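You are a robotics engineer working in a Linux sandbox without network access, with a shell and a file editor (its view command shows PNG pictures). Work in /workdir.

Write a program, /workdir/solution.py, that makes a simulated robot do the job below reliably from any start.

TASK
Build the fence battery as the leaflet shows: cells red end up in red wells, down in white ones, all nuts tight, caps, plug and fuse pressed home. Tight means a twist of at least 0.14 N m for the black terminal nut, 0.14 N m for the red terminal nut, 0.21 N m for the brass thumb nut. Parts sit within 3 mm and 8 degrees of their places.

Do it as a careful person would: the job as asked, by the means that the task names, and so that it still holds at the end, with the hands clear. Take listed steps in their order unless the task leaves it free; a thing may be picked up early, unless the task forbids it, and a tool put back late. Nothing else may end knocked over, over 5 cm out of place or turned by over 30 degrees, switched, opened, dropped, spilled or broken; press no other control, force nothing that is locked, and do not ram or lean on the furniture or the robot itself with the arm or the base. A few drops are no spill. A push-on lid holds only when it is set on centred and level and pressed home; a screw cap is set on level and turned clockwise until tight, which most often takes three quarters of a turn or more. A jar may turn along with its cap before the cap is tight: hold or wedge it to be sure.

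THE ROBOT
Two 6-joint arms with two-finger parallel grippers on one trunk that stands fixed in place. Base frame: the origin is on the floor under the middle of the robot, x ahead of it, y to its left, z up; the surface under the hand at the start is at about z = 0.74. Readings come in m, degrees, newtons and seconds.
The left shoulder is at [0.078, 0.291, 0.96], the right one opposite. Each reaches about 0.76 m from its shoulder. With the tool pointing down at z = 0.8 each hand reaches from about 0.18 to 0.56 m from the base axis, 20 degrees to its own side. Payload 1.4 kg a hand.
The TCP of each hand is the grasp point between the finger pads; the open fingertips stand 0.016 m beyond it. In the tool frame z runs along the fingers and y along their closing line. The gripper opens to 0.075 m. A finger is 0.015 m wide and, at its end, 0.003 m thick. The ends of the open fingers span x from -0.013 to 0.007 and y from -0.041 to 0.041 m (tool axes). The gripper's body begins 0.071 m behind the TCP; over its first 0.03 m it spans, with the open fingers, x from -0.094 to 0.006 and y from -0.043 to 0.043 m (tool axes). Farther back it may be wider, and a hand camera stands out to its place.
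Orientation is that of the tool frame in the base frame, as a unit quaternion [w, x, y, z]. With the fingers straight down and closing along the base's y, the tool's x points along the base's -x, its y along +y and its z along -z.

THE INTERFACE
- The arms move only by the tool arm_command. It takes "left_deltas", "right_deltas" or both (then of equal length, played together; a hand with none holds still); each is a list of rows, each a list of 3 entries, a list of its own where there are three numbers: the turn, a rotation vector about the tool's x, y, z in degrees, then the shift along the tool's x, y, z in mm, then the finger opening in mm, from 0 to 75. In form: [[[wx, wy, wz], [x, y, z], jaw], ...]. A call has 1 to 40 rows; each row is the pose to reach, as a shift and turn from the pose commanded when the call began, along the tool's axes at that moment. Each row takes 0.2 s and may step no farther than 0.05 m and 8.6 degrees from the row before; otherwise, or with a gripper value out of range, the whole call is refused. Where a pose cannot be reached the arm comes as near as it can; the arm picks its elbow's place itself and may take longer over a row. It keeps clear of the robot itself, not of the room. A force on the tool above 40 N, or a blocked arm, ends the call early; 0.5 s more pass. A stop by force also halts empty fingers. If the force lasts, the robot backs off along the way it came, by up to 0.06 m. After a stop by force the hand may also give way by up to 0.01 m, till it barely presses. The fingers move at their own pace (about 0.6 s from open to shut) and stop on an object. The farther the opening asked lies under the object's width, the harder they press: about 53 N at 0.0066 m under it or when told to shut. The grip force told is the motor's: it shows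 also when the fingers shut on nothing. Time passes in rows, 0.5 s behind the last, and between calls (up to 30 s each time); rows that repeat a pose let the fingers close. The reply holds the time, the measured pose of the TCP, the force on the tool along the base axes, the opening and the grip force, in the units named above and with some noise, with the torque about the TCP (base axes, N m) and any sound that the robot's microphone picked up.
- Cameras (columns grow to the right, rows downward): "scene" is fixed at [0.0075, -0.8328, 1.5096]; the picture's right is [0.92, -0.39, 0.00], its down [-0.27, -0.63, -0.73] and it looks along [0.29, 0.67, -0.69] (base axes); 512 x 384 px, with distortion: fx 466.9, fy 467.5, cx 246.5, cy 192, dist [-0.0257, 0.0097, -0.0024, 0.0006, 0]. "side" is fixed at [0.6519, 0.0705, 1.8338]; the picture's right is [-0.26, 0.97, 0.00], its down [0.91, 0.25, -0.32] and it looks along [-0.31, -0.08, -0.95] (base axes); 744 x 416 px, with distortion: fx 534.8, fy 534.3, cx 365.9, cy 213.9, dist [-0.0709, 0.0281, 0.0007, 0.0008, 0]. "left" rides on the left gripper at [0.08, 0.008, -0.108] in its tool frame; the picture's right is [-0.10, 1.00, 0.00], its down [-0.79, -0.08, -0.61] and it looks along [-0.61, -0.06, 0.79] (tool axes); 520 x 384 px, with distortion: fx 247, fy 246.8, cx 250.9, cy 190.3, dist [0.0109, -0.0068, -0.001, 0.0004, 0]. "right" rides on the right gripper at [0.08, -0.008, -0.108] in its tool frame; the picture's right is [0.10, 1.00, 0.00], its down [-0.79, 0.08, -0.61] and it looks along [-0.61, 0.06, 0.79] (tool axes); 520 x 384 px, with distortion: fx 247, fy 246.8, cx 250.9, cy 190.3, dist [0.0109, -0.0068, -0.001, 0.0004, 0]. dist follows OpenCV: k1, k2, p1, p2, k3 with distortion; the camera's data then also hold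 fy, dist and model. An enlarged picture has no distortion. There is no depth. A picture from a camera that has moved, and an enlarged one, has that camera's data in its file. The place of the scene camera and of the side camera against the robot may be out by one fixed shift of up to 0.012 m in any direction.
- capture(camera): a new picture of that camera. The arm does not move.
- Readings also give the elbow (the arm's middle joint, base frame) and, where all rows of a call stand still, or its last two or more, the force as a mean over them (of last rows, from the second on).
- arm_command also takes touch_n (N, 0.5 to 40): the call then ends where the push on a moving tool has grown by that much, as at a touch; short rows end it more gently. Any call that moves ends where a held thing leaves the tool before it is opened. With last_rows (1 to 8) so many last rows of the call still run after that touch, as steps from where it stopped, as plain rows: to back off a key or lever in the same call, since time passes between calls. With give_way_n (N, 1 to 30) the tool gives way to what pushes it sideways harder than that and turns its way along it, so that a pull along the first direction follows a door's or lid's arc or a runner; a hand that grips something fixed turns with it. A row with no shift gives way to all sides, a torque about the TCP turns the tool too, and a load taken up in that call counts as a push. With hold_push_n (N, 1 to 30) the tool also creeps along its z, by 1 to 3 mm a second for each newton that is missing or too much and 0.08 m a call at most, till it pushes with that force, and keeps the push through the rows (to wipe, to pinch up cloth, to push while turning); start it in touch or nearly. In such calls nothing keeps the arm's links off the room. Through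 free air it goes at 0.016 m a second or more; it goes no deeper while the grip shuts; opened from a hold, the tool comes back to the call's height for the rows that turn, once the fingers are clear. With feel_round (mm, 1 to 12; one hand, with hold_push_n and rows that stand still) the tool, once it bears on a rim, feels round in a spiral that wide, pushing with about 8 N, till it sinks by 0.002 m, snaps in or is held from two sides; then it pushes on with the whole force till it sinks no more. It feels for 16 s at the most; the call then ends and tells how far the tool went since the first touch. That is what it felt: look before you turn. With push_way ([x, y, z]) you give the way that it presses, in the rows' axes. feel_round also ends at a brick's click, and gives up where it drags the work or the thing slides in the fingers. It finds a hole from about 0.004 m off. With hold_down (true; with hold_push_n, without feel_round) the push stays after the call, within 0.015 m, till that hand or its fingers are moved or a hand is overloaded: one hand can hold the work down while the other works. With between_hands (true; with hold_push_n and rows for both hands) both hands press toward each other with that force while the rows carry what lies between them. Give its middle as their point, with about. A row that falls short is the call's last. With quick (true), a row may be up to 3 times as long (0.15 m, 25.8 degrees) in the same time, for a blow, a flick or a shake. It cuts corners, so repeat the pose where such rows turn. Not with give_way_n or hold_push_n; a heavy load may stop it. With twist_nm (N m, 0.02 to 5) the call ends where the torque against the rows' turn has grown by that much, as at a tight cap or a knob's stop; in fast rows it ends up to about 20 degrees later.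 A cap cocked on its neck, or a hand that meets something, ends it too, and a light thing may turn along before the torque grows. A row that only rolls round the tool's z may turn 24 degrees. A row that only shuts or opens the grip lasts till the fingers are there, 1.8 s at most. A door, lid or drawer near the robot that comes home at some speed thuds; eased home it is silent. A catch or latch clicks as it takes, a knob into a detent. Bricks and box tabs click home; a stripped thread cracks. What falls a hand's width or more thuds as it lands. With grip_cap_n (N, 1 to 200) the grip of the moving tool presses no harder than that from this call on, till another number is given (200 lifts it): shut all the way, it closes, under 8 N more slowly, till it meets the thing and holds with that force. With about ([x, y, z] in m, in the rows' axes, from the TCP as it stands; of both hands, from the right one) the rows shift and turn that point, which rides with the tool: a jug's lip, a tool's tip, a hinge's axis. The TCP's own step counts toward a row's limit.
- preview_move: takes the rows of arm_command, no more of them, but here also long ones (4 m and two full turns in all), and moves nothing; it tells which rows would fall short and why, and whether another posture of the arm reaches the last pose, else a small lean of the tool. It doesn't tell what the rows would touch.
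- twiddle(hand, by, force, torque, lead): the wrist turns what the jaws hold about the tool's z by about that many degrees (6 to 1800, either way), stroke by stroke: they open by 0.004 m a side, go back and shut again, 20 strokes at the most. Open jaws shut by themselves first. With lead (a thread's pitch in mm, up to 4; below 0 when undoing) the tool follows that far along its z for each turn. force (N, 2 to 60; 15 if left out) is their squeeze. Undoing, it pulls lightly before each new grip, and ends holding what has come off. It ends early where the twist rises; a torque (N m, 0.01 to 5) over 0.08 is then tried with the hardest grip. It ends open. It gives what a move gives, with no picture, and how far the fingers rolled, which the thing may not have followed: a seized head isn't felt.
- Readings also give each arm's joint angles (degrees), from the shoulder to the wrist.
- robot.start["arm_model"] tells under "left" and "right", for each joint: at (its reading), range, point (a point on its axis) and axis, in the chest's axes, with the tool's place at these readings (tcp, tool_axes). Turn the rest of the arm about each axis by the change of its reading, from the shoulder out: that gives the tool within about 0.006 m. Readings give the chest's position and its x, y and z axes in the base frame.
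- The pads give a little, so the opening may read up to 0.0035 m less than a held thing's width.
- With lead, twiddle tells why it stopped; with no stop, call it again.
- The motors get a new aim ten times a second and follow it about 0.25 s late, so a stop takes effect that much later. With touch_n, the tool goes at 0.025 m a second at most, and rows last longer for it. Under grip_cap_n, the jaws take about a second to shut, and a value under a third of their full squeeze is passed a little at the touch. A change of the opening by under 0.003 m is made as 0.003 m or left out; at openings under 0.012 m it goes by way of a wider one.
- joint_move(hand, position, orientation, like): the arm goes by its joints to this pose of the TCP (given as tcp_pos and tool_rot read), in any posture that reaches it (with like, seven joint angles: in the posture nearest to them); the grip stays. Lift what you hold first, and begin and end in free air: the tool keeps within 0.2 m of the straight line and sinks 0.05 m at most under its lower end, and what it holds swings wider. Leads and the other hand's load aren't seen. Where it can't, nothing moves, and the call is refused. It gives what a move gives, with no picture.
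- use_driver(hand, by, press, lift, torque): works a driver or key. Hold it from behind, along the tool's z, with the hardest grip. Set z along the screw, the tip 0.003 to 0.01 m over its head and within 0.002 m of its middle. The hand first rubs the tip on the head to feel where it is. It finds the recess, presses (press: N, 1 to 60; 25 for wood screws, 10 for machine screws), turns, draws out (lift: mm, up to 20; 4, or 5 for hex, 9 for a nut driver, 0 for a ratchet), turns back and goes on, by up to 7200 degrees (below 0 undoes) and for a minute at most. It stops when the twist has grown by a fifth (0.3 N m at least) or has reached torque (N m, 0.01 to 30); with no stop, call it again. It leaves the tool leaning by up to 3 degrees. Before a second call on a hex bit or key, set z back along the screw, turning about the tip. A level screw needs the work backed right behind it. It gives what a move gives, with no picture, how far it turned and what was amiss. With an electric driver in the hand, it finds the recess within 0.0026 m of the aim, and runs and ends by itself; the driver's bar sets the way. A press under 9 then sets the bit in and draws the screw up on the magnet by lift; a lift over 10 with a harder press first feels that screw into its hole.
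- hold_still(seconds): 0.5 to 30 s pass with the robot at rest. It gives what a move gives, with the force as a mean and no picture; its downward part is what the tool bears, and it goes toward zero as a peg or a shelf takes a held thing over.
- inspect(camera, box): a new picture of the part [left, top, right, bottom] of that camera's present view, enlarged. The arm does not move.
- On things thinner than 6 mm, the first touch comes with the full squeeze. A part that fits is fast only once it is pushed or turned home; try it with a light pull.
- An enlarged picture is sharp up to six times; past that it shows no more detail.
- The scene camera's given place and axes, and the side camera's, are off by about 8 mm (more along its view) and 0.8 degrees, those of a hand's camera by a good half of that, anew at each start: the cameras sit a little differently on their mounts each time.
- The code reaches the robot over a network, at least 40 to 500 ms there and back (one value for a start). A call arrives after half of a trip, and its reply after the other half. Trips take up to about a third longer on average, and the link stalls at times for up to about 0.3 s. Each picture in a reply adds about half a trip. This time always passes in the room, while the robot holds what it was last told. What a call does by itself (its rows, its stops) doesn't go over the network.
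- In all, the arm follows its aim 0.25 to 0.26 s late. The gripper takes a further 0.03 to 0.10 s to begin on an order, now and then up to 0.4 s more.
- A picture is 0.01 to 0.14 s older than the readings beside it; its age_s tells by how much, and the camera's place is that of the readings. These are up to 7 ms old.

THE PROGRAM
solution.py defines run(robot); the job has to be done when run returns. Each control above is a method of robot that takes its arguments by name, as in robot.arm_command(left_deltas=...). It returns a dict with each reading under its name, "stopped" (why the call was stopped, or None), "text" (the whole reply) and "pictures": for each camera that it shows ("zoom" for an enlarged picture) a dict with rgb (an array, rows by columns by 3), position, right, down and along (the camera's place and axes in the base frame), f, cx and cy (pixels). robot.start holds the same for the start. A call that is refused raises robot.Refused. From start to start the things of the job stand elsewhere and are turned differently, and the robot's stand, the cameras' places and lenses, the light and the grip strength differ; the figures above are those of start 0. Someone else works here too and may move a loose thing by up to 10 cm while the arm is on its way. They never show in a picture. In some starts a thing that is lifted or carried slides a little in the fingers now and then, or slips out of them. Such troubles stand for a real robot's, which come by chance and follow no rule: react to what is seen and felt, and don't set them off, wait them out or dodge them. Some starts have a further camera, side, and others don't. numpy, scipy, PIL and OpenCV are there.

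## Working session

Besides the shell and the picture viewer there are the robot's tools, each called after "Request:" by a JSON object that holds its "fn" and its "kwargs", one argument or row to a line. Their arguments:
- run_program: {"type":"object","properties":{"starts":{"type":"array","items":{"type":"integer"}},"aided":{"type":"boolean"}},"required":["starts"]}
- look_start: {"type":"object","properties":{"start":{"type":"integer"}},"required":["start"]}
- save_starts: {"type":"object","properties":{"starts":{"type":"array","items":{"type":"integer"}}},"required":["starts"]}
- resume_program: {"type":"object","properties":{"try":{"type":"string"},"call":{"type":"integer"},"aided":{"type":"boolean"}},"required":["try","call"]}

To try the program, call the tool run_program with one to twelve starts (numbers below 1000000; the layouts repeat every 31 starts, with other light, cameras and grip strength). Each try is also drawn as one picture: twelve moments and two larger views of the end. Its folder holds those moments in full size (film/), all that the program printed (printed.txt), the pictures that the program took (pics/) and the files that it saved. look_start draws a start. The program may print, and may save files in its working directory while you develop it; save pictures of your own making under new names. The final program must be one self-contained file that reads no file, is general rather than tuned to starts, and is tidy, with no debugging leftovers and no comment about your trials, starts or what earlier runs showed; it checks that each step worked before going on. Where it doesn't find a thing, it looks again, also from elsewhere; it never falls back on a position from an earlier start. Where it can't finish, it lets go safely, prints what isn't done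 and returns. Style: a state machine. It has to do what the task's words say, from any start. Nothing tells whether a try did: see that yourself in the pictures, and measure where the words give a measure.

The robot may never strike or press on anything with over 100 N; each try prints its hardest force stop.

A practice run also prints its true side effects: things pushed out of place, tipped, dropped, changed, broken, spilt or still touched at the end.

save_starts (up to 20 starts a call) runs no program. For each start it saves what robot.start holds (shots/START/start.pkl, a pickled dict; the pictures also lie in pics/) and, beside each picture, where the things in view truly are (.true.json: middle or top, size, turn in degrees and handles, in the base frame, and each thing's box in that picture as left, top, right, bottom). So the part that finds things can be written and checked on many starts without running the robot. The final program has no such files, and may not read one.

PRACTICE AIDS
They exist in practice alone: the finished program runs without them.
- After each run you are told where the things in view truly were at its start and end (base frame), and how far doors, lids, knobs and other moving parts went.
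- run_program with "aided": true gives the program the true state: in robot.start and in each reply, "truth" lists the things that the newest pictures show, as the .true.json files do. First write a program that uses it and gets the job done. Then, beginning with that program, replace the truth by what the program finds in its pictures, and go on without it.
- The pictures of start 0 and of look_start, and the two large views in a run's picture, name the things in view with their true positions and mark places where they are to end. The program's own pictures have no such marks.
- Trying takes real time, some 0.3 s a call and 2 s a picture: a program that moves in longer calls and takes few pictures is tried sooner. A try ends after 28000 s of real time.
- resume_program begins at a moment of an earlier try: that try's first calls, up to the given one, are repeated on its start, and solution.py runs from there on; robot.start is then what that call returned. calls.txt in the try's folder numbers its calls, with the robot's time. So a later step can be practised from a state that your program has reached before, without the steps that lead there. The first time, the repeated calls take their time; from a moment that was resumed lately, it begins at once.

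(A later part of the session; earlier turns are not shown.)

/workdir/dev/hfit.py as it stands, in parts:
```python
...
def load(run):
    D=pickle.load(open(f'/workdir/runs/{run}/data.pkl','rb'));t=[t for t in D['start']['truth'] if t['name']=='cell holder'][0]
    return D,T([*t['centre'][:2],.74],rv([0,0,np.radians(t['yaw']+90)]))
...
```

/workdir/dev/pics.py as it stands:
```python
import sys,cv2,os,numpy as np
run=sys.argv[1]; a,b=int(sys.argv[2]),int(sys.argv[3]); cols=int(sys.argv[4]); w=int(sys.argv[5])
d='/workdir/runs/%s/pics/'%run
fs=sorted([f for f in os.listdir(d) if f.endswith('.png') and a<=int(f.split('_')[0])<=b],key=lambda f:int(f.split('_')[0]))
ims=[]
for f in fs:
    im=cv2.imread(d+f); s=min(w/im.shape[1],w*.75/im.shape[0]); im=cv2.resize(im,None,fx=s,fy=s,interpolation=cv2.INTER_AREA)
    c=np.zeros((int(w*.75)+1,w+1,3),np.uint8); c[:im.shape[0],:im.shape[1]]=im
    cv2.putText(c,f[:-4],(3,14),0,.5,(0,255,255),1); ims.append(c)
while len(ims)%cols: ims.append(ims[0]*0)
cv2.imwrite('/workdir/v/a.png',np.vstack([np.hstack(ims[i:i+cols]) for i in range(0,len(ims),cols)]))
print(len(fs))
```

View /workdir/v/a.png

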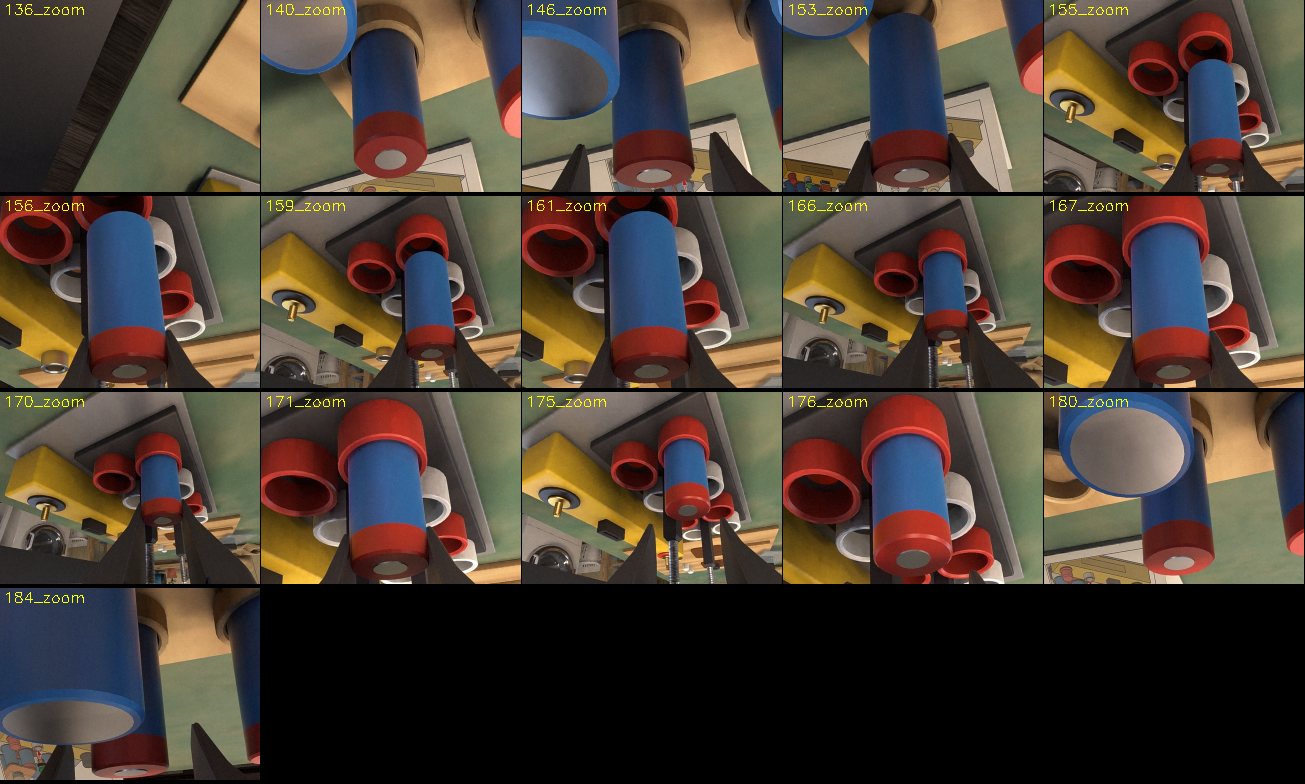

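```bash
cd /workdir; python3 dev/pics.py 056_start423 212 262 5 260
```

```text
19
```

View /workdir/v/a.png

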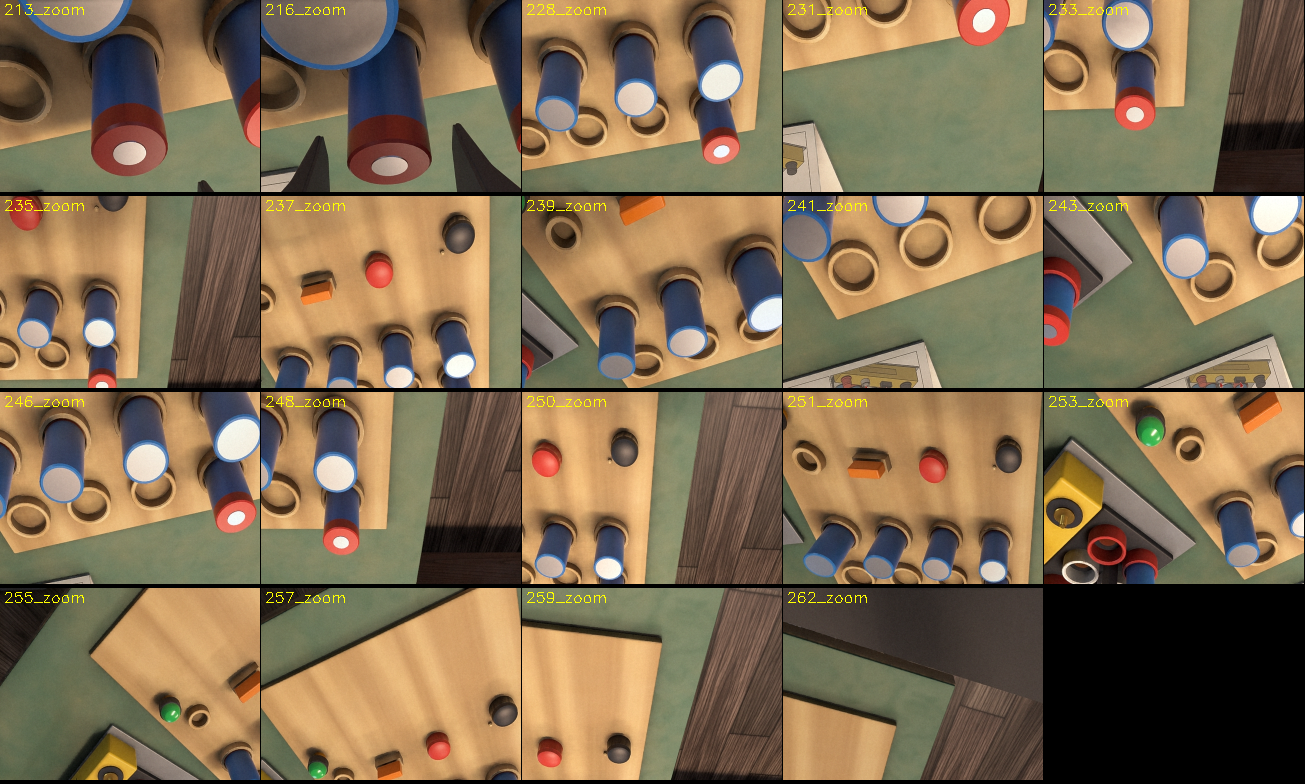

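```bash
cd /workdir; ls runs/056_start129/film | tail -4; cat > dev/ends.py <<'E'
"""ends.py RUNPREFIX starts...: the program's last pictures of the holder in each try"""
import sys,cv2,os,numpy as np
pre=sys.argv[1]; rows=[]
for s in sys.argv[2:]:
    d='/workdir/runs/%s_start%s/pics/'%(pre,s)
    fs=sorted([f for f in os.listdir(d) if f.endswith('.png')],key=lambda f:int(f.split('_')[0]))
    ims=[]
    for f in fs[-2:]:
        im=cv2.imread(d+f); w=320; k=min(w/im.shape[1],240/im.shape[0]); im=cv2.resize(im,None,fx=k,fy=k,interpolation=cv2.INTER_AREA)
        c=np.zeros((241,w+1,3),np.uint8); c[:im.shape[0],:im.shape[1]]=im
        cv2.putText(c,s+' '+f[:-9],(3,14),0,.5,(0,255,255),1); ims.append(c)
    rows.append(np.hstack(ims))
while len(rows)%2: rows.append(rows[0]*0)
cv2.imwrite('/workdir/v/a.png',np.vstack([np.hstack(rows[i:i+2]) for i in range(0,len(rows),2)]))
E
python3 dev/ends.py 056 129 161 193 227 259 291 324 358 391
```

```text
08_1345s.png
09_1661s.png
10_2278s.png
11_2562s.png
```

View /workdir/v/a.png

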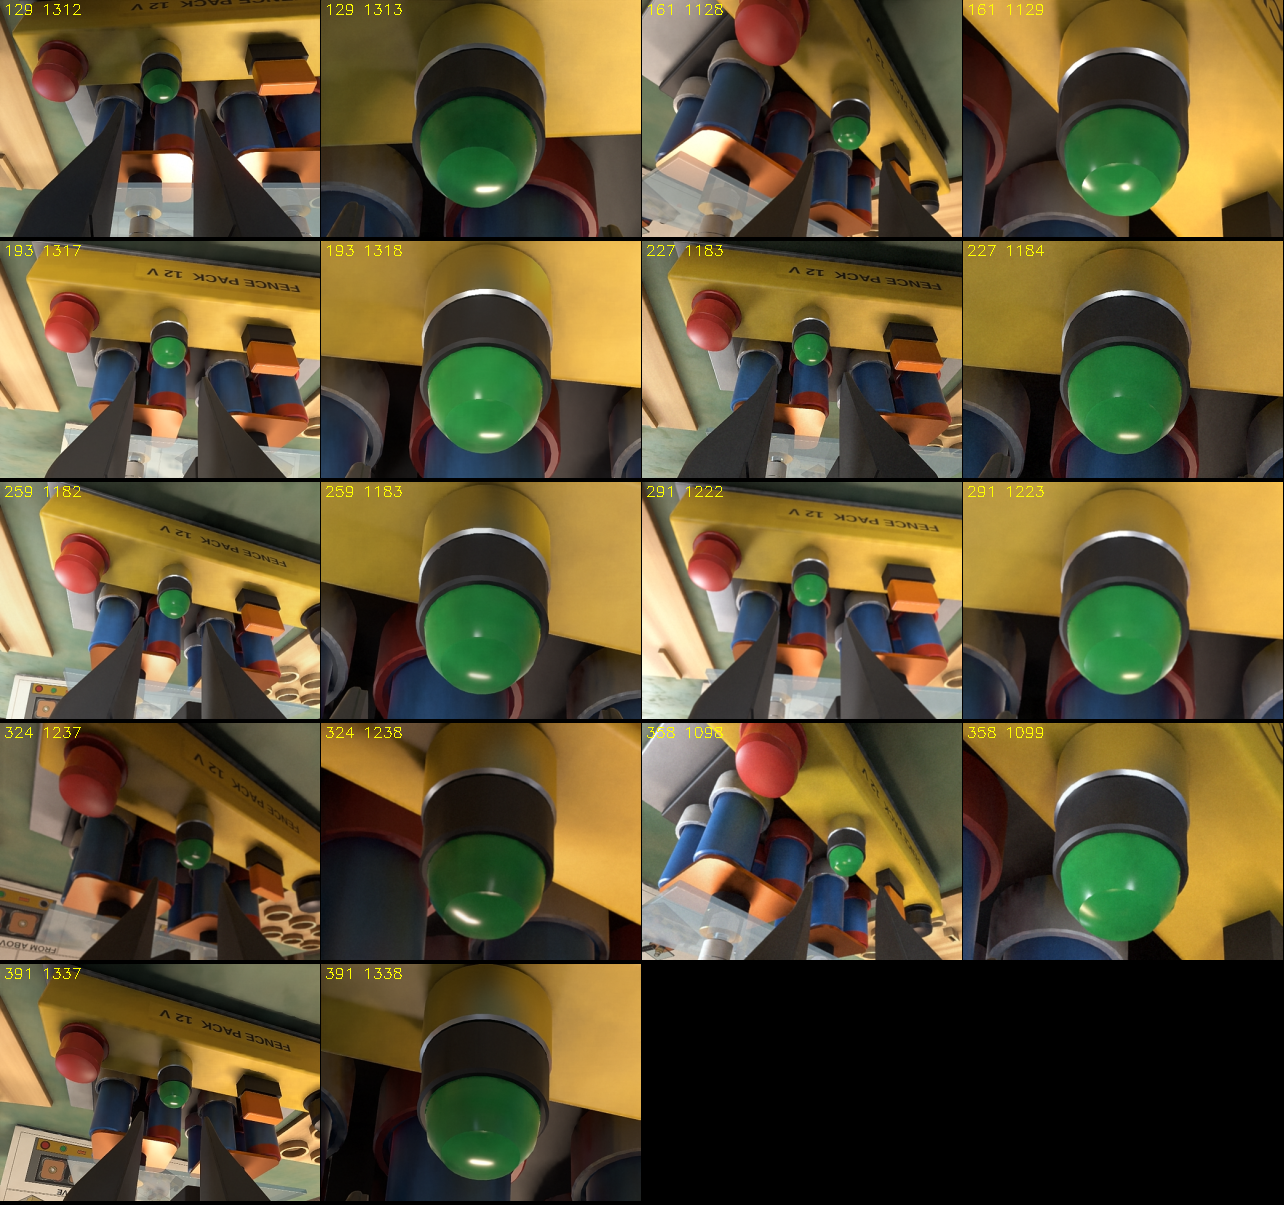

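```bash
cd /workdir; python3 - <<'E'
import json,glob
f=sorted(glob.glob('shots/*/pics/*scene*.true.json')+glob.glob('shots/*/*scene*.true.json'))[0]
d=json.load(open(f)); print(f)
for t in (d if isinstance(d,list) else d.get('things',d.get('truth',[]))):
    if 'plate' in json.dumps(t) or 'guard' in json.dumps(t): print(json.dumps(t)[:400])
E
grep -n -A6 "^PLATE\|^GUARD" src/b_models.py | cut -c1-170; grep -n "call\b\|== insert link\|== grasp link\|== check link" runs/055_start102/log.txt | grep -i "link" | head
```

```text
shots/0/pics/000_scene.true.json
{"name": "copper link plate", "centre": [0.396, -0.312, 0.757], "size": [0.074, 0.074, 0.016], "yaw": -87.0, "tilt": 0, "foot_top_z": [0.749, 0.765], "box": [294, 233, 340, 268]}
{"name": "copper link plate", "centre": [0.37, -0.523, 0.755], "size": [0.074, 0.074, 0.016], "yaw": -162.0, "tilt": 9, "foot_top_z": [0.739, 0.77], "box": [335, 314, 390, 367]}
{"name": "clear terminal guard", "centre": [0.493, -0.368, 0.769], "size": [0.2, 0.088, 0.024], "yaw": -87.0, "tilt": 0, "foot_top_z": [0.757, 0.781], "box": [329, 213, 423, 298]}
97:PLATE = Kind('link plate', Shape(Hull(np.vstack(SHEET), 'copper', SHEET_EDGES),
98-                                 Prism(13.05, 2, 16, 'black', hole=(6.25, 6.25), edges='tsbh')),
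99-             26, (2.5, 4.5), 4, 1.2)
100-THUMB_NUT = Kind('brass thumb nut', Shape(*lathe('brass', (13.35, 0), (14, .55), (14, 13.42), (13.44, 14), hole=4.8)), 28, (1.5, 4),
101-                 weight=.6, lies=[7], props=(16, 35, 65))
102:GUARD = Kind('guard', Shape(Prism((44, 100), 0, 4, 'glass', edges='t'), Prism((26, 7.5), 4, 24, 'black', edges='tsb'),
103-                            *(Prism(4.9, 0, 4.1, 'wood', (0, y), edges='t') for y in (52, -52))), (16, 52), (6,), 2, 1., perch=7)
104-CAP = Kind('white cap', Shape(*lathe('white', (9, 0), (9, 14.8), (6, 17.9))), 18, (3.5, 5), lies=[9], props=(20, 60, 120, 180))
105-BLACK_NUT, RED_NUT = terminal_nut('black'), terminal_nut('red')
106-FUSE = Kind('fuse', Shape(Prism((3.95, 14.4), 12, 32.7, 'orange', edges='tsb'),
107-                          *(Prism((.4, 3.8), 0, 12, 'glass', (0, y), edges='sb') for y in (6.7, -6.7))),
108-            (28.8, 8), (17, 19), 2, lies=(22, 27), props=(35, 65, 115, 180, (35, -90), (60, -90), (90, -90)))
330:== choose link plate call 383 t 749 cpu 60
331:== approach link plate call 383 t 749 cpu 60
336:== grasp link plate call 388 t 762 cpu 61
342:== onward link plate call 394 t 776 cpu 61
343:== insert link plate call 394 t 776 cpu 61
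353:== seat link plate call 405 t 796 cpu 63
357:== release link plate call 408 t 803 cpu 63
359:== check link plate call 411 t 810 cpu 63
363:== choose link plate call 413 t 810 cpu 64
364:== approach link plate call 413 t 810 cpu 64
```

```bash
cd /workdir; sed -n 88,99p src/b_models.py; sed -n 330,363p runs/055_start102/log.txt | cut -c1-150; python3 dev/pics.py 055_start102 425 460 4 330
```

```text
                27, (1.5, 5), lies=[9], props=(16, 65, 115, 155, 180))


CORNER = [(37.25, 28, 0), (36.5, 31.6, 0), (34.5, 34.5, 0), (31.6, 36.5, 0), (28, 37.25, 0)]
SHEET = np.array([np.vstack(apply(level(z * UP, np.arange(4) * np.pi / 2), CORNER)) for z in (0, 2)])
SHEET_EDGES = np.stack([SHEET, np.roll(SHEET, 1, 1)], 2).reshape(-1, 2, 3)

CELL_UP = cell('cell, red end up', 'blue', 'red', 57.9, 6.9)
CELL_DOWN = cell('cell, red end down', 'red', 'blue', 11.2, 13.9)
PLATE = Kind('link plate', Shape(Hull(np.vstack(SHEET), 'copper', SHEET_EDGES),
                                 Prism(13.05, 2, 16, 'black', hole=(6.25, 6.25), edges='tsbh')),
             26, (2.5, 4.5), 4, 1.2)
== choose link plate call 383 t 749 cpu 60
== approach link plate call 383 t 749 cpu 60
  plan link plate right final cost 1.1 tilt 20 open 46 rel 40 head -14>75 sweep 0 hold 4.9
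  anchor right adrift False [-2.8  5.4 -1.2  0.7  0.5  1.8] dt 634.4
  anchor right adrift False [-0.2  0.2 -1.5 -0.   0.1 -0.1] dt 0.9
  sight 167 0.60 (fit 0.62) [-0.5  1.  -1.6  0.  -0.1  0.3]
== grasp link plate call 388 t 762 cpu 61
  glide [ 1.4 -0.9 -0.7  0.  -0.1 -0.1] F [ 2.6  0.4 -0.5]
  sight 168 0.54 (fit 0.58) [-0.3 -0.5 -2.4  0.1 -0.3 -0. ]
  shut 25.8 51N [ 0.1  0.9  0.  -0.  -0.   0.2]
  glide [ 0.8 -0.1 -0.3 -0.   0.  -0. ] F [-0.2 -0.3 -1.7]
  inhand 169 0.59 0.59 n283 [-0.2 -0.   0.3  0.6 -0.1  0.2] y -0.0 open 25.8 slant 20
== onward link plate call 394 t 776 cpu 61
== insert link plate call 394 t 776 cpu 61
  holder 170 0.71 n412 [ 1.8 -0.5  0.6  0.2  0.  -0.5]
  inhand 171 0.62 0.62 n281 [-0.  -0.   0.   0.   0.  -0.2] y -0.0 open 25.8 slant 20
  AIM [-3.  -1.5 72.7 -0.  -0.5  0.7] F [ 2.6  1.7 -0.6]
  holder 172 0.68 n427 [-1.7  2.3  0.6  0.1  0.   0.4]
  inhand 173 0.61 0.61 n284 [ 0.  -0.   0.   0.  -0.  -0.1] y -0.0 open 25.8 slant 20
  AIM [ 1.8 -2.8 57.4  0.  -0.4 -0.2] F [ 0.8  0.1 -0.3]
  holder 174 0.61 n470 [ 0.5 -0.7  0.7  0.1 -0.  -0.1]
  inhand 175 0.61 0.61 n280 [ 0.   0.  -0.  -0.1 -0.1  0. ] y -0.0 open 25.8 slant 20
  AIM [-2.3 -1.5 34.5 -0.7  0.8  0. ] F [ 2.1  1.4 -1.4]
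== seat link plate call 405 t 796 cpu 63
  holder 176 0.64 n499 [-0.8  0.   0.5  0.1 -0.   0.2]
  inhand 177 0.63 0.63 n234 [ 0.  -0.  -0.1 -0.  -0.1  0. ] y -0.0 open 25.8 slant 20
  AIM [ 0.6 -0.4  0.1 -0.1  0.2 -0.3] F [-1.1 -1.3  1.4]
== release link plate call 408 t 803 cpu 63
  glide [ 1.5  0.4 -1.4 -0.  -0.1 -0.1] F [-0.2  0.4  0.2]
== check link plate call 411 t 810 cpu 63
  holder 178 0.65 n480 [ 0.9 -0.5  0.3  0.1 -0.  -0.2]
  sight 179 0.55 (fit 0.60) [ 0.2 -0.4 -0.6  0.5 -0.3 -0. ]
  RESTING [ 0.2 -0.4 -0.3  0.4 -0.1 -0.2]
== choose link plate call 413 t 810 cpu 64
15
```

View /workdir/v/a.png

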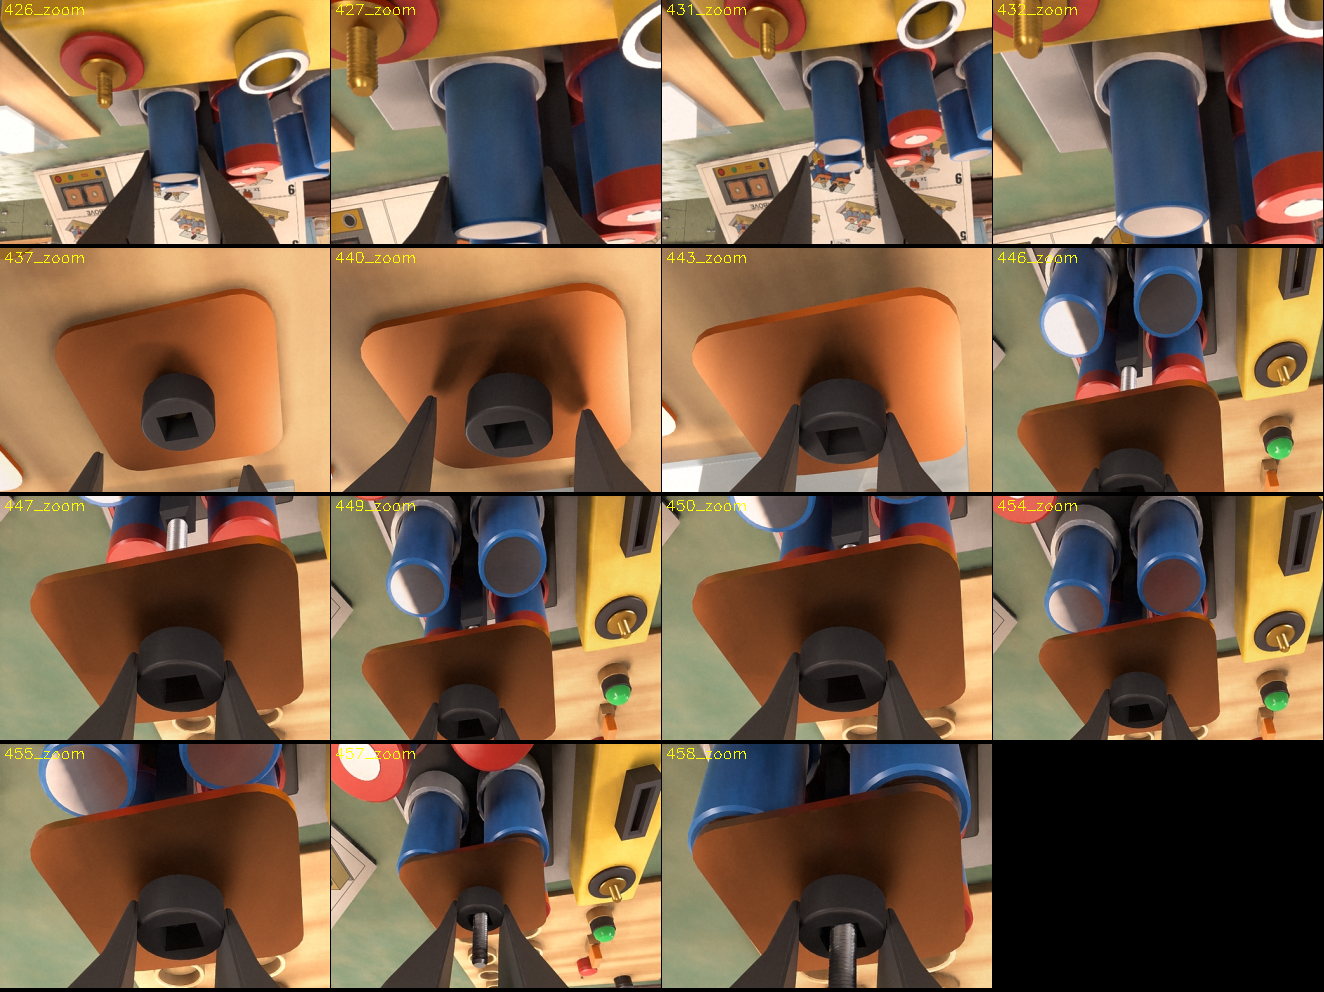

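Request:
{"fn": "run_program", "kwargs": {
  "starts": [456,489,521,553,585,617,649,681,715,757]
}}

```text
start 456: the program ran to its end; ended at 2402 s after 1152 calls; force stops 0; side effects: none; picture: runs/057_start456/film.png
truly, at the start (base frame, m): cell holder middle [0.443, -0.178, 0.806], turned -86.0 degrees; lithium cell middle [0.595, 0.019, 0.784], turned -92.0 degrees; lithium cell middle [0.53, 0.021, 0.784], turned 88.0 degrees; lithium cell middle [0.597, 0.08, 0.784], turned -92.0 degrees; lithium cell middle [0.532, 0.083, 0.784], turned 88.0 degrees; lithium cell middle [0.599, 0.142, 0.784], turned -92.0 degrees; lithium cell middle [0.534, 0.145, 0.784], turned 88.0 degrees; lithium cell middle [0.602, 0.204, 0.784], turned -92.0 degrees; lithium cell middle [0.537, 0.207, 0.784], turned 88.0 degrees; copper link plate middle [0.493, -0.42, 0.757], turned -90.0 degrees; copper link plate middle [0.493, -0.54, 0.757], turned -90.0 degrees; clear terminal guard middle [0.588, -0.48, 0.769], turned -90.0 degrees; black terminal nut middle [0.452, 0.21, 0.759], turned -92.0 degrees; red terminal nut middle [0.45, 0.148, 0.759], turned -92.0 degrees; brass thumb nut middle [0.373, -0.625, 0.752], turned -164.0 degrees; white stud cap middle [0.375, -0.515, 0.758], turned -139.0 degrees
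truly, at the end (base frame, m): cell holder middle [0.443, -0.178, 0.806], turned -86.0 degrees; lithium cell middle [0.487, -0.099, 0.791], turned -82.0 degrees; lithium cell middle [0.491, -0.146, 0.791], turned 10.0 degrees; lithium cell middle [0.439, -0.102, 0.791], turned -116.0 degrees; lithium cell middle [0.498, -0.25, 0.791], turned -9.0 degrees; lithium cell middle [0.494, -0.203, 0.791], turned -169.0 degrees; lithium cell middle [0.443, -0.15, 0.791], turned 99.0 degrees; lithium cell middle [0.447, -0.205, 0.791], turned -121.0 degrees; lithium cell middle [0.45, -0.254, 0.791], turned 48.0 degrees; copper link plate middle [0.465, -0.125, 0.834], turned -176.0 degrees; copper link plate middle [0.473, -0.228, 0.834], turned 4.0 degrees; clear terminal guard middle [0.469, -0.175, 0.868], turned -87.0 degrees; black terminal nut middle [0.374, -0.085, 0.807], turned -82.0 degrees; red terminal nut middle [0.388, -0.28, 0.807], turned -156.0 degrees; brass thumb nut middle [0.472, -0.228, 0.849], turned -83.0 degrees; white stud cap middle [0.465, -0.124, 0.87], turned -39.0 degrees
Trouble: the right arm was stopped on its way

start 489: the program ran to its end; ended at 2431 s after 1154 calls; force stops 0; side effects: none; picture: runs/057_start489/film.png
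truly, at the start (base frame, m): cell holder middle [0.464, -0.084, 0.806], turned -86.0 degrees; lithium cell middle [0.542, 0.116, 0.784], turned -92.0 degrees; lithium cell middle [0.477, 0.118, 0.784], turned 88.0 degrees; lithium cell middle [0.545, 0.178, 0.784], turned -92.0 degrees; lithium cell middle [0.48, 0.18, 0.784], turned 88.0 degrees; lithium cell middle [0.547, 0.24, 0.784], turned -92.0 degrees; lithium cell middle [0.482, 0.242, 0.784], turned 88.0 degrees; lithium cell middle [0.549, 0.302, 0.784], turned -92.0 degrees; lithium cell middle [0.484, 0.304, 0.784], turned 88.0 degrees; copper link plate middle [0.443, -0.32, 0.757], turned -90.0 degrees; copper link plate middle [0.443, -0.44, 0.757], turned -90.0 degrees; clear terminal guard middle [0.538, -0.38, 0.769], turned -90.0 degrees; black terminal nut middle [0.348, 0.325, 0.759], turned 3.0 degrees; red terminal nut middle [0.397, 0.246, 0.759], turned -92.0 degrees; brass thumb nut middle [0.336, -0.299, 0.756], turned 156.0 degrees; white stud cap middle [0.363, -0.408, 0.758], turned -90.0 degrees
truly, at the end (base frame, m): cell holder middle [0.464, -0.084, 0.806], turned -86.0 degrees; lithium cell middle [0.508, -0.004, 0.791], turned -170.0 degrees; lithium cell middle [0.512, -0.053, 0.791], turned 71.0 degrees; lithium cell middle [0.515, -0.108, 0.791], turned -158.0 degrees; lithium cell middle [0.518, -0.157, 0.791], turned 131.0 degrees; lithium cell middle [0.461, -0.008, 0.791], turned -119.0 degrees; lithium cell middle [0.463, -0.056, 0.791], turned 111.0 degrees; lithium cell middle [0.467, -0.111, 0.791], turned -130.0 degrees; lithium cell middle [0.471, -0.159, 0.791], turned 41.0 degrees; copper link plate middle [0.486, -0.031, 0.834], turned -87.0 degrees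; copper link plate middle [0.493, -0.134, 0.834], turned 4.0 degrees; clear terminal guard middle [0.49, -0.082, 0.868], turned -87.0 degrees; black terminal nut middle [0.395, 0.01, 0.807], turned 50.0 degrees; red terminal nut middle [0.408, -0.186, 0.807], turned -138.0 degrees; brass thumb nut middle [0.486, -0.03, 0.849], turned 156.0 degrees; white stud cap middle [0.486, -0.03, 0.87], turned 37.0 degrees
Trouble: the black terminal nut is not where it was seen

start 521: the program ran to its end; ended at 3769 s after 1422 calls; force stops 0; side effects: none; picture: runs/057_start521/film.png
truly, at the start (base frame, m): cell holder middle [0.417, -0.14, 0.806], turned -93.0 degrees; lithium cell middle [0.504, 0.06, 0.784], turned -95.0 degrees; lithium cell middle [0.44, 0.065, 0.784], turned 85.0 degrees; lithium cell middle [0.51, 0.121, 0.784], turned -95.0 degrees; lithium cell middle [0.445, 0.127, 0.784], turned 85.0 degrees; lithium cell middle [0.515, 0.183, 0.784], turned -95.0 degrees; lithium cell middle [0.45, 0.189, 0.784], turned 85.0 degrees; lithium cell middle [0.52, 0.245, 0.784], turned -95.0 degrees; lithium cell middle [0.455, 0.251, 0.784], turned 85.0 degrees; copper link plate middle [0.388, -0.379, 0.757], turned -91.0 degrees; copper link plate middle [0.387, -0.499, 0.757], turned -91.0 degrees; clear terminal guard middle [0.509, -0.453, 0.769], turned 82.0 degrees; black terminal nut middle [0.302, 0.278, 0.759], turned 52.0 degrees; red terminal nut middle [0.365, 0.196, 0.759], turned -95.0 degrees; brass thumb nut middle [0.308, -0.342, 0.756], turned -91.0 degrees; white stud cap middle [0.276, -0.487, 0.758], turned -138.0 degrees
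truly, at the end (base frame, m): cell holder middle [0.417, -0.14, 0.806], turned -93.0 degrees; lithium cell middle [0.47, -0.067, 0.791], turned -100.0 degrees; lithium cell middle [0.468, -0.114, 0.791], turned -9.0 degrees; lithium cell middle [0.465, -0.17, 0.791], turned -100.0 degrees; lithium cell middle [0.463, -0.218, 0.791], turned -20.0 degrees; lithium cell middle [0.418, -0.168, 0.791], turned -120.0 degrees; lithium cell middle [0.42, -0.112, 0.791], turned 70.0 degrees; lithium cell middle [0.423, -0.063, 0.791], turned -129.0 degrees; lithium cell middle [0.415, -0.215, 0.791], turned 22.0 degrees; copper link plate middle [0.446, -0.089, 0.834], turned -93.0 degrees; copper link plate middle [0.44, -0.192, 0.834], turned -2.0 degrees; clear terminal guard middle [0.443, -0.14, 0.868], turned 86.0 degrees; black terminal nut middle [0.36, -0.039, 0.807], turned 83.0 degrees; red terminal nut middle [0.35, -0.235, 0.807], turned -156.0 degrees; brass thumb nut middle [0.445, -0.089, 0.849], turned -150.0 degrees; white stud cap middle [0.445, -0.089, 0.87], turned -83.0 degrees

start 553: the program ran to its end; ended at 2702 s after 1122 calls; force stops 0; side effects: none; picture: runs/057_start553/film.png
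truly, at the start (base frame, m): cell holder middle [0.457, -0.086, 0.806], turned -93.0 degrees; lithium cell middle [0.609, 0.114, 0.784], turned -94.0 degrees; lithium cell middle [0.544, 0.119, 0.784], turned 86.0 degrees; lithium cell middle [0.613, 0.176, 0.784], turned -94.0 degrees; lithium cell middle [0.548, 0.181, 0.784], turned 86.0 degrees; lithium cell middle [0.617, 0.238, 0.784], turned -94.0 degrees; lithium cell middle [0.553, 0.242, 0.784], turned 86.0 degrees; lithium cell middle [0.622, 0.3, 0.784], turned -94.0 degrees; lithium cell middle [0.557, 0.304, 0.784], turned 86.0 degrees; copper link plate middle [0.493, -0.32, 0.757], turned -90.0 degrees; copper link plate middle [0.493, -0.44, 0.757], turned -90.0 degrees; clear terminal guard middle [0.588, -0.38, 0.769], turned -90.0 degrees; black terminal nut middle [0.398, 0.338, 0.759], turned -32.0 degrees; red terminal nut middle [0.468, 0.248, 0.759], turned -94.0 degrees; brass thumb nut middle [0.385, -0.3, 0.756], turned -38.0 degrees; white stud cap middle [0.413, -0.408, 0.758], turned -90.0 degrees
truly, at the end (base frame, m): cell holder middle [0.457, -0.086, 0.806], turned -93.0 degrees; lithium cell middle [0.51, -0.012, 0.791], turned -136.0 degrees; lithium cell middle [0.509, -0.06, 0.791], turned 54.0 degrees; lithium cell middle [0.506, -0.115, 0.791], turned -165.0 degrees; lithium cell middle [0.503, -0.163, 0.791], turned 44.0 degrees; lithium cell middle [0.463, -0.01, 0.791], turned -124.0 degrees; lithium cell middle [0.46, -0.058, 0.791], turned 113.0 degrees; lithium cell middle [0.458, -0.113, 0.791], turned -136.0 degrees; lithium cell middle [0.456, -0.162, 0.791], turned 44.0 degrees; copper link plate middle [0.485, -0.035, 0.834], turned -92.0 degrees; copper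 link plate middle [0.481, -0.139, 0.834], turned -93.0 degrees; clear terminal guard middle [0.483, -0.086, 0.868], turned -94.0 degrees; black terminal nut middle [0.4, 0.015, 0.807], turned -53.0 degrees; red terminal nut middle [0.391, -0.181, 0.807], turned -150.0 degrees; brass thumb nut middle [0.485, -0.035, 0.849], turned -34.0 degrees; white stud cap middle [0.485, -0.035, 0.87], turned -81.0 degrees

start 585: the program ran to its end; ended at 2348 s after 1121 calls; force stops 0; side effects: none; picture: runs/057_start585/film.png
truly, at the start (base frame, m): cell holder middle [0.359, -0.124, 0.806], turned -91.0 degrees; lithium cell middle [0.508, 0.077, 0.784], turned -88.0 degrees; lithium cell middle [0.443, 0.075, 0.784], turned 92.0 degrees; lithium cell middle [0.506, 0.139, 0.784], turned -88.0 degrees; lithium cell middle [0.441, 0.137, 0.784], turned 92.0 degrees; lithium cell middle [0.504, 0.201, 0.784], turned -88.0 degrees; lithium cell middle [0.439, 0.199, 0.784], turned 92.0 degrees; lithium cell middle [0.502, 0.263, 0.784], turned -88.0 degrees; lithium cell middle [0.437, 0.261, 0.784], turned 92.0 degrees; copper link plate middle [0.39, -0.358, 0.757], turned -88.0 degrees; copper link plate middle [0.394, -0.478, 0.757], turned -88.0 degrees; clear terminal guard middle [0.487, -0.415, 0.769], turned -88.0 degrees; black terminal nut middle [0.295, 0.321, 0.753], turned 7.0 degrees; red terminal nut middle [0.354, 0.196, 0.759], turned -88.0 degrees; brass thumb nut middle [0.309, -0.325, 0.756], turned -88.0 degrees; white stud cap middle [0.321, -0.432, 0.758], turned 3.0 degrees
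truly, at the end (base frame, m): cell holder middle [0.358, -0.124, 0.806], turned -90.0 degrees; lithium cell middle [0.409, -0.049, 0.791], turned -48.0 degrees; lithium cell middle [0.408, -0.096, 0.791], turned 72.0 degrees; lithium cell middle [0.408, -0.152, 0.791], turned -168.0 degrees; lithium cell middle [0.408, -0.2, 0.791], turned -9.0 degrees; lithium cell middle [0.361, -0.048, 0.791], turned -118.0 degrees; lithium cell middle [0.36, -0.096, 0.791], turned -18.0 degrees; lithium cell middle [0.36, -0.152, 0.791], turned -128.0 degrees; lithium cell middle [0.36, -0.2, 0.791], turned 42.0 degrees; copper link plate middle [0.385, -0.072, 0.834], turned -90.0 degrees; copper link plate middle [0.384, -0.176, 0.834], turned 0.0 degrees; clear terminal guard middle [0.384, -0.123, 0.868], turned -92.0 degrees; black terminal nut middle [0.297, -0.026, 0.807], turned -95.0 degrees; red terminal nut middle [0.295, -0.222, 0.807], turned -142.0 degrees; brass thumb nut middle [0.384, -0.072, 0.849], turned -86.0 degrees; white stud cap middle [0.384, -0.072, 0.87], turned 123.0 degrees

start 617: the program ran to its end; ended at 2170 s after 1077 calls; force stops 0; side effects: none; picture: runs/057_start617/film.png
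truly, at the start (base frame, m): cell holder middle [0.451, -0.235, 0.806], turned -86.0 degrees; lithium cell middle [0.542, -0.021, 0.784], turned -86.0 degrees; lithium cell middle [0.477, -0.025, 0.784], turned 94.0 degrees; lithium cell middle [0.538, 0.041, 0.784], turned -86.0 degrees; lithium cell middle [0.473, 0.037, 0.784], turned 94.0 degrees; lithium cell middle [0.534, 0.103, 0.784], turned -86.0 degrees; lithium cell middle [0.469, 0.099, 0.784], turned 94.0 degrees; lithium cell middle [0.53, 0.165, 0.784], turned -86.0 degrees; lithium cell middle [0.465, 0.161, 0.784], turned 94.0 degrees; copper link plate middle [0.443, -0.47, 0.757], turned -90.0 degrees; copper link plate middle [0.443, -0.59, 0.757], turned -90.0 degrees; clear terminal guard middle [0.564, -0.59, 0.768], turned 101.0 degrees; black terminal nut middle [0.307, 0.185, 0.759], turned 38.0 degrees; red terminal nut middle [0.384, 0.094, 0.759], turned -86.0 degrees; brass thumb nut middle [0.363, -0.434, 0.756], turned -90.0 degrees; white stud cap middle [0.329, -0.583, 0.758], turned -96.0 degrees
truly, at the end (base frame, m): cell holder middle [0.45, -0.235, 0.806], turned -86.0 degrees; lithium cell middle [0.494, -0.155, 0.791], turned -71.0 degrees; lithium cell middle [0.498, -0.203, 0.791], turned 9.0 degrees; lithium cell middle [0.502, -0.259, 0.791], turned -81.0 degrees; lithium cell middle [0.505, -0.307, 0.791], turned 9.0 degrees; lithium cell middle [0.447, -0.159, 0.791], turned -141.0 degrees; lithium cell middle [0.45, -0.207, 0.791], turned 89.0 degrees; lithium cell middle [0.454, -0.263, 0.791], turned -142.0 degrees; lithium cell middle [0.458, -0.311, 0.791], turned 89.0 degrees; copper link plate middle [0.472, -0.181, 0.834], turned -86.0 degrees; copper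 link plate middle [0.48, -0.285, 0.834], turned -86.0 degrees; clear terminal guard middle [0.476, -0.232, 0.868], turned 93.0 degrees; black terminal nut middle [0.381, -0.142, 0.807], turned -16.0 degrees; red terminal nut middle [0.396, -0.337, 0.807], turned -121.0 degrees; brass thumb nut middle [0.472, -0.181, 0.849], turned -35.0 degrees; white stud cap middle [0.472, -0.181, 0.87], turned -52.0 degrees

start 649: the program ran to its end; ended at 2308 s after 1149 calls; force stops 0; side effects: none; picture: runs/057_start649/film.png
truly, at the start (base frame, m): cell holder middle [0.467, -0.144, 0.806], turned -89.0 degrees; lithium cell middle [0.611, 0.066, 0.784], turned -94.0 degrees; lithium cell middle [0.546, 0.071, 0.784], turned 86.0 degrees; lithium cell middle [0.615, 0.128, 0.784], turned -94.0 degrees; lithium cell middle [0.551, 0.133, 0.784], turned 86.0 degrees; lithium cell middle [0.62, 0.19, 0.784], turned -94.0 degrees; lithium cell middle [0.555, 0.195, 0.784], turned 86.0 degrees; lithium cell middle [0.624, 0.252, 0.784], turned -94.0 degrees; lithium cell middle [0.559, 0.257, 0.784], turned 86.0 degrees; copper link plate middle [0.493, -0.37, 0.757], turned -90.0 degrees; copper link plate middle [0.493, -0.49, 0.757], turned -90.0 degrees; clear terminal guard middle [0.588, -0.43, 0.769], turned -90.0 degrees; black terminal nut middle [0.402, 0.3, 0.759], turned 131.0 degrees; red terminal nut middle [0.47, 0.201, 0.759], turned -94.0 degrees; brass thumb nut middle [0.413, -0.334, 0.756], turned -90.0 degrees; white stud cap middle [0.378, -0.548, 0.758], turned 178.0 degrees
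truly, at the end (base frame, m): cell holder middle [0.468, -0.144, 0.806], turned -89.0 degrees; lithium cell middle [0.517, -0.068, 0.791], turned -83.0 degrees; lithium cell middle [0.517, -0.116, 0.791], turned 148.0 degrees; lithium cell middle [0.518, -0.172, 0.791], turned -139.0 degrees; lithium cell middle [0.518, -0.219, 0.791], turned 140.0 degrees; lithium cell middle [0.469, -0.068, 0.791], turned -121.0 degrees; lithium cell middle [0.469, -0.116, 0.791], turned 97.0 degrees; lithium cell middle [0.47, -0.171, 0.791], turned -133.0 degrees; lithium cell middle [0.471, -0.22, 0.791], turned 48.0 degrees; copper link plate middle [0.493, -0.091, 0.834], turned -89.0 degrees; copper link plate middle [0.494, -0.196, 0.834], turned 1.0 degrees; clear terminal guard middle [0.494, -0.142, 0.868], turned -90.0 degrees; black terminal nut middle [0.405, -0.047, 0.807], turned 122.0 degrees; red terminal nut middle [0.407, -0.243, 0.807], turned -133.0 degrees; brass thumb nut middle [0.493, -0.091, 0.849], turned -111.0 degrees; white stud cap middle [0.495, -0.195, 0.87], turned -109.0 degrees

start 681: the program ran to its end; ended at 2499 s after 1113 calls; force stops 1, the hardest at 40 N; side effects: none; picture: runs/057_start681/film.png
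truly, at the start (base frame, m): cell holder middle [0.408, -0.128, 0.806], turned -92.0 degrees; lithium cell middle [0.543, 0.074, 0.784], turned -90.0 degrees; lithium cell middle [0.478, 0.074, 0.784], turned 90.0 degrees; lithium cell middle [0.543, 0.136, 0.784], turned -90.0 degrees; lithium cell middle [0.478, 0.136, 0.784], turned 90.0 degrees; lithium cell middle [0.543, 0.198, 0.784], turned -90.0 degrees; lithium cell middle [0.478, 0.198, 0.784], turned 90.0 degrees; lithium cell middle [0.543, 0.26, 0.784], turned -90.0 degrees; lithium cell middle [0.478, 0.26, 0.784], turned 90.0 degrees; copper link plate middle [0.441, -0.365, 0.757], turned -92.0 degrees; copper link plate middle [0.437, -0.485, 0.757], turned -92.0 degrees; clear terminal guard middle [0.564, -0.484, 0.768], turned -102.0 degrees; black terminal nut middle [0.393, 0.26, 0.759], turned -90.0 degrees; red terminal nut middle [0.393, 0.198, 0.759], turned -90.0 degrees; brass thumb nut middle [0.363, -0.326, 0.756], turned -92.0 degrees; white stud cap middle [0.359, -0.45, 0.758], turned -92.0 degrees
truly, at the end (base frame, m): cell holder middle [0.408, -0.128, 0.806], turned -92.0 degrees; lithium cell middle [0.46, -0.053, 0.791], turned -180.0 degrees; lithium cell middle [0.458, -0.101, 0.791], turned 70.0 degrees; lithium cell middle [0.457, -0.157, 0.791], turned -160.0 degrees; lithium cell middle [0.455, -0.206, 0.791], turned 140.0 degrees; lithium cell middle [0.412, -0.052, 0.791], turned -120.0 degrees; lithium cell middle [0.411, -0.099, 0.791], turned 120.0 degrees; lithium cell middle [0.409, -0.155, 0.791], turned -130.0 degrees; lithium cell middle [0.407, -0.203, 0.791], turned 30.0 degrees; copper link plate middle [0.435, -0.077, 0.834], turned -2.0 degrees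; copper link plate middle [0.432, -0.18, 0.834], turned -2.0 degrees; clear terminal guard middle [0.435, -0.128, 0.868], turned -92.0 degrees; black terminal nut middle [0.349, -0.028, 0.807], turned -89.0 degrees; red terminal nut middle [0.343, -0.224, 0.807], turned -145.0 degrees; brass thumb nut middle [0.435, -0.077, 0.849], turned -87.0 degrees; white stud cap middle [0.435, -0.077, 0.87], turned -45.0 degrees
Trouble: the white cap is not where it was seen

start 715: the program ran to its end; ended at 3842 s after 1744 calls; force stops 0; side effects: none; picture: runs/057_start715/film.png
truly, at the start (base frame, m): cell holder middle [0.534, -0.084, 0.806], turned -91.0 degrees; lithium cell middle [0.637, 0.122, 0.784], turned -91.0 degrees; lithium cell middle [0.572, 0.123, 0.784], turned 89.0 degrees; lithium cell middle [0.638, 0.184, 0.784], turned -91.0 degrees; lithium cell middle [0.573, 0.185, 0.784], turned 89.0 degrees; lithium cell middle [0.639, 0.246, 0.784], turned -91.0 degrees; lithium cell middle [0.574, 0.247, 0.784], turned 89.0 degrees; lithium cell middle [0.641, 0.308, 0.784], turned -91.0 degrees; lithium cell middle [0.576, 0.309, 0.784], turned 89.0 degrees; copper link plate middle [0.548, -0.338, 0.757], turned -88.0 degrees; copper link plate middle [0.552, -0.458, 0.757], turned -88.0 degrees; clear terminal guard middle [0.687, -0.441, 0.768], turned 72.0 degrees; black terminal nut middle [0.491, 0.311, 0.759], turned -91.0 degrees; red terminal nut middle [0.489, 0.249, 0.759], turned -91.0 degrees; brass thumb nut middle [0.452, -0.285, 0.756], turned 136.0 degrees; white stud cap middle [0.444, -0.458, 0.758], turned 129.0 degrees
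truly, at the end (base frame, m): cell holder middle [0.534, -0.084, 0.806], turned -91.0 degrees; lithium cell middle [0.585, -0.008, 0.791], turned -161.0 degrees; lithium cell middle [0.584, -0.056, 0.791], turned 58.0 degrees; lithium cell middle [0.583, -0.113, 0.791], turned -121.0 degrees; lithium cell middle [0.582, -0.16, 0.791], turned -21.0 degrees; lithium cell middle [0.536, -0.008, 0.791], turned -131.0 degrees; lithium cell middle [0.536, -0.056, 0.791], turned 89.0 degrees; lithium cell middle [0.535, -0.111, 0.791], turned -131.0 degrees; lithium cell middle [0.535, -0.159, 0.791], turned 50.0 degrees; copper link plate middle [0.56, -0.032, 0.834], turned -87.0 degrees; copper link plate middle [0.558, -0.136, 0.834], turned 0.0 degrees; clear terminal guard middle [0.56, -0.083, 0.868], turned 88.0 degrees; black terminal nut middle [0.473, 0.015, 0.807], turned -101.0 degrees; red terminal nut middle [0.47, -0.181, 0.807], turned -129.0 degrees; brass thumb nut middle [0.56, -0.032, 0.849], turned 165.0 degrees; white stud cap middle [0.56, -0.032, 0.87], turned 175.0 degrees
Trouble: the guard did not go into its place
Trouble: the guard did not go into its place
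Trouble: the guard did not go into its place
Trouble: the fingers did not close on the guard as they should

start 757: the program ran to its end; ended at 2346 s after 1149 calls; force stops 0; side effects: none; picture: runs/057_start757/film.png
truly, at the start (base frame, m): cell holder middle [0.341, -0.192, 0.806], turned -90.0 degrees; lithium cell middle [0.494, 0.013, 0.784], turned -89.0 degrees; lithium cell middle [0.429, 0.012, 0.784], turned 91.0 degrees; lithium cell middle [0.493, 0.075, 0.784], turned -89.0 degrees; lithium cell middle [0.428, 0.074, 0.784], turned 91.0 degrees; lithium cell middle [0.492, 0.137, 0.784], turned -89.0 degrees; lithium cell middle [0.427, 0.136, 0.784], turned 91.0 degrees; lithium cell middle [0.491, 0.199, 0.784], turned -89.0 degrees; lithium cell middle [0.426, 0.198, 0.784], turned 91.0 degrees; copper link plate middle [0.402, -0.429, 0.757], turned -90.0 degrees; copper link plate middle [0.439, -0.619, 0.757], turned 180.0 degrees; clear terminal guard middle [0.517, -0.45, 0.767], turned 96.0 degrees; black terminal nut middle [0.341, 0.197, 0.759], turned -89.0 degrees; red terminal nut middle [0.342, 0.135, 0.759], turned -89.0 degrees; brass thumb nut middle [0.285, -0.379, 0.756], turned -86.0 degrees; white stud cap middle [0.286, -0.584, 0.758], turned 60.0 degrees
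truly, at the end (base frame, m): cell holder middle [0.341, -0.192, 0.806], turned -90.0 degrees; lithium cell middle [0.39, -0.116, 0.791], turned -89.0 degrees; lithium cell middle [0.391, -0.164, 0.791], turned -9.0 degrees; lithium cell middle [0.391, -0.22, 0.791], turned -89.0 degrees; lithium cell middle [0.391, -0.268, 0.791], turned -9.0 degrees; lithium cell middle [0.342, -0.116, 0.791], turned -109.0 degrees; lithium cell middle [0.343, -0.163, 0.791], turned 81.0 degrees; lithium cell middle [0.343, -0.22, 0.791], turned -119.0 degrees; lithium cell middle [0.343, -0.268, 0.791], turned 81.0 degrees; copper link plate middle [0.367, -0.14, 0.834], turned 0.0 degrees; copper link plate middle [0.368, -0.244, 0.834], turned -180.0 degrees; clear terminal guard middle [0.367, -0.191, 0.868], turned 89.0 degrees; black terminal nut middle [0.279, -0.094, 0.807], turned -59.0 degrees; red terminal nut middle [0.279, -0.29, 0.807], turned -110.0 degrees; brass thumb nut middle [0.367, -0.14, 0.849], turned -92.0 degrees; white stud cap middle [0.367, -0.244, 0.87], turned 165.0 degrees
```

```bash
cd /workdir; python3 dev/ends.py 057 456 489 521 553 585 617 649 681 715 757
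```

```text
(no output)
```

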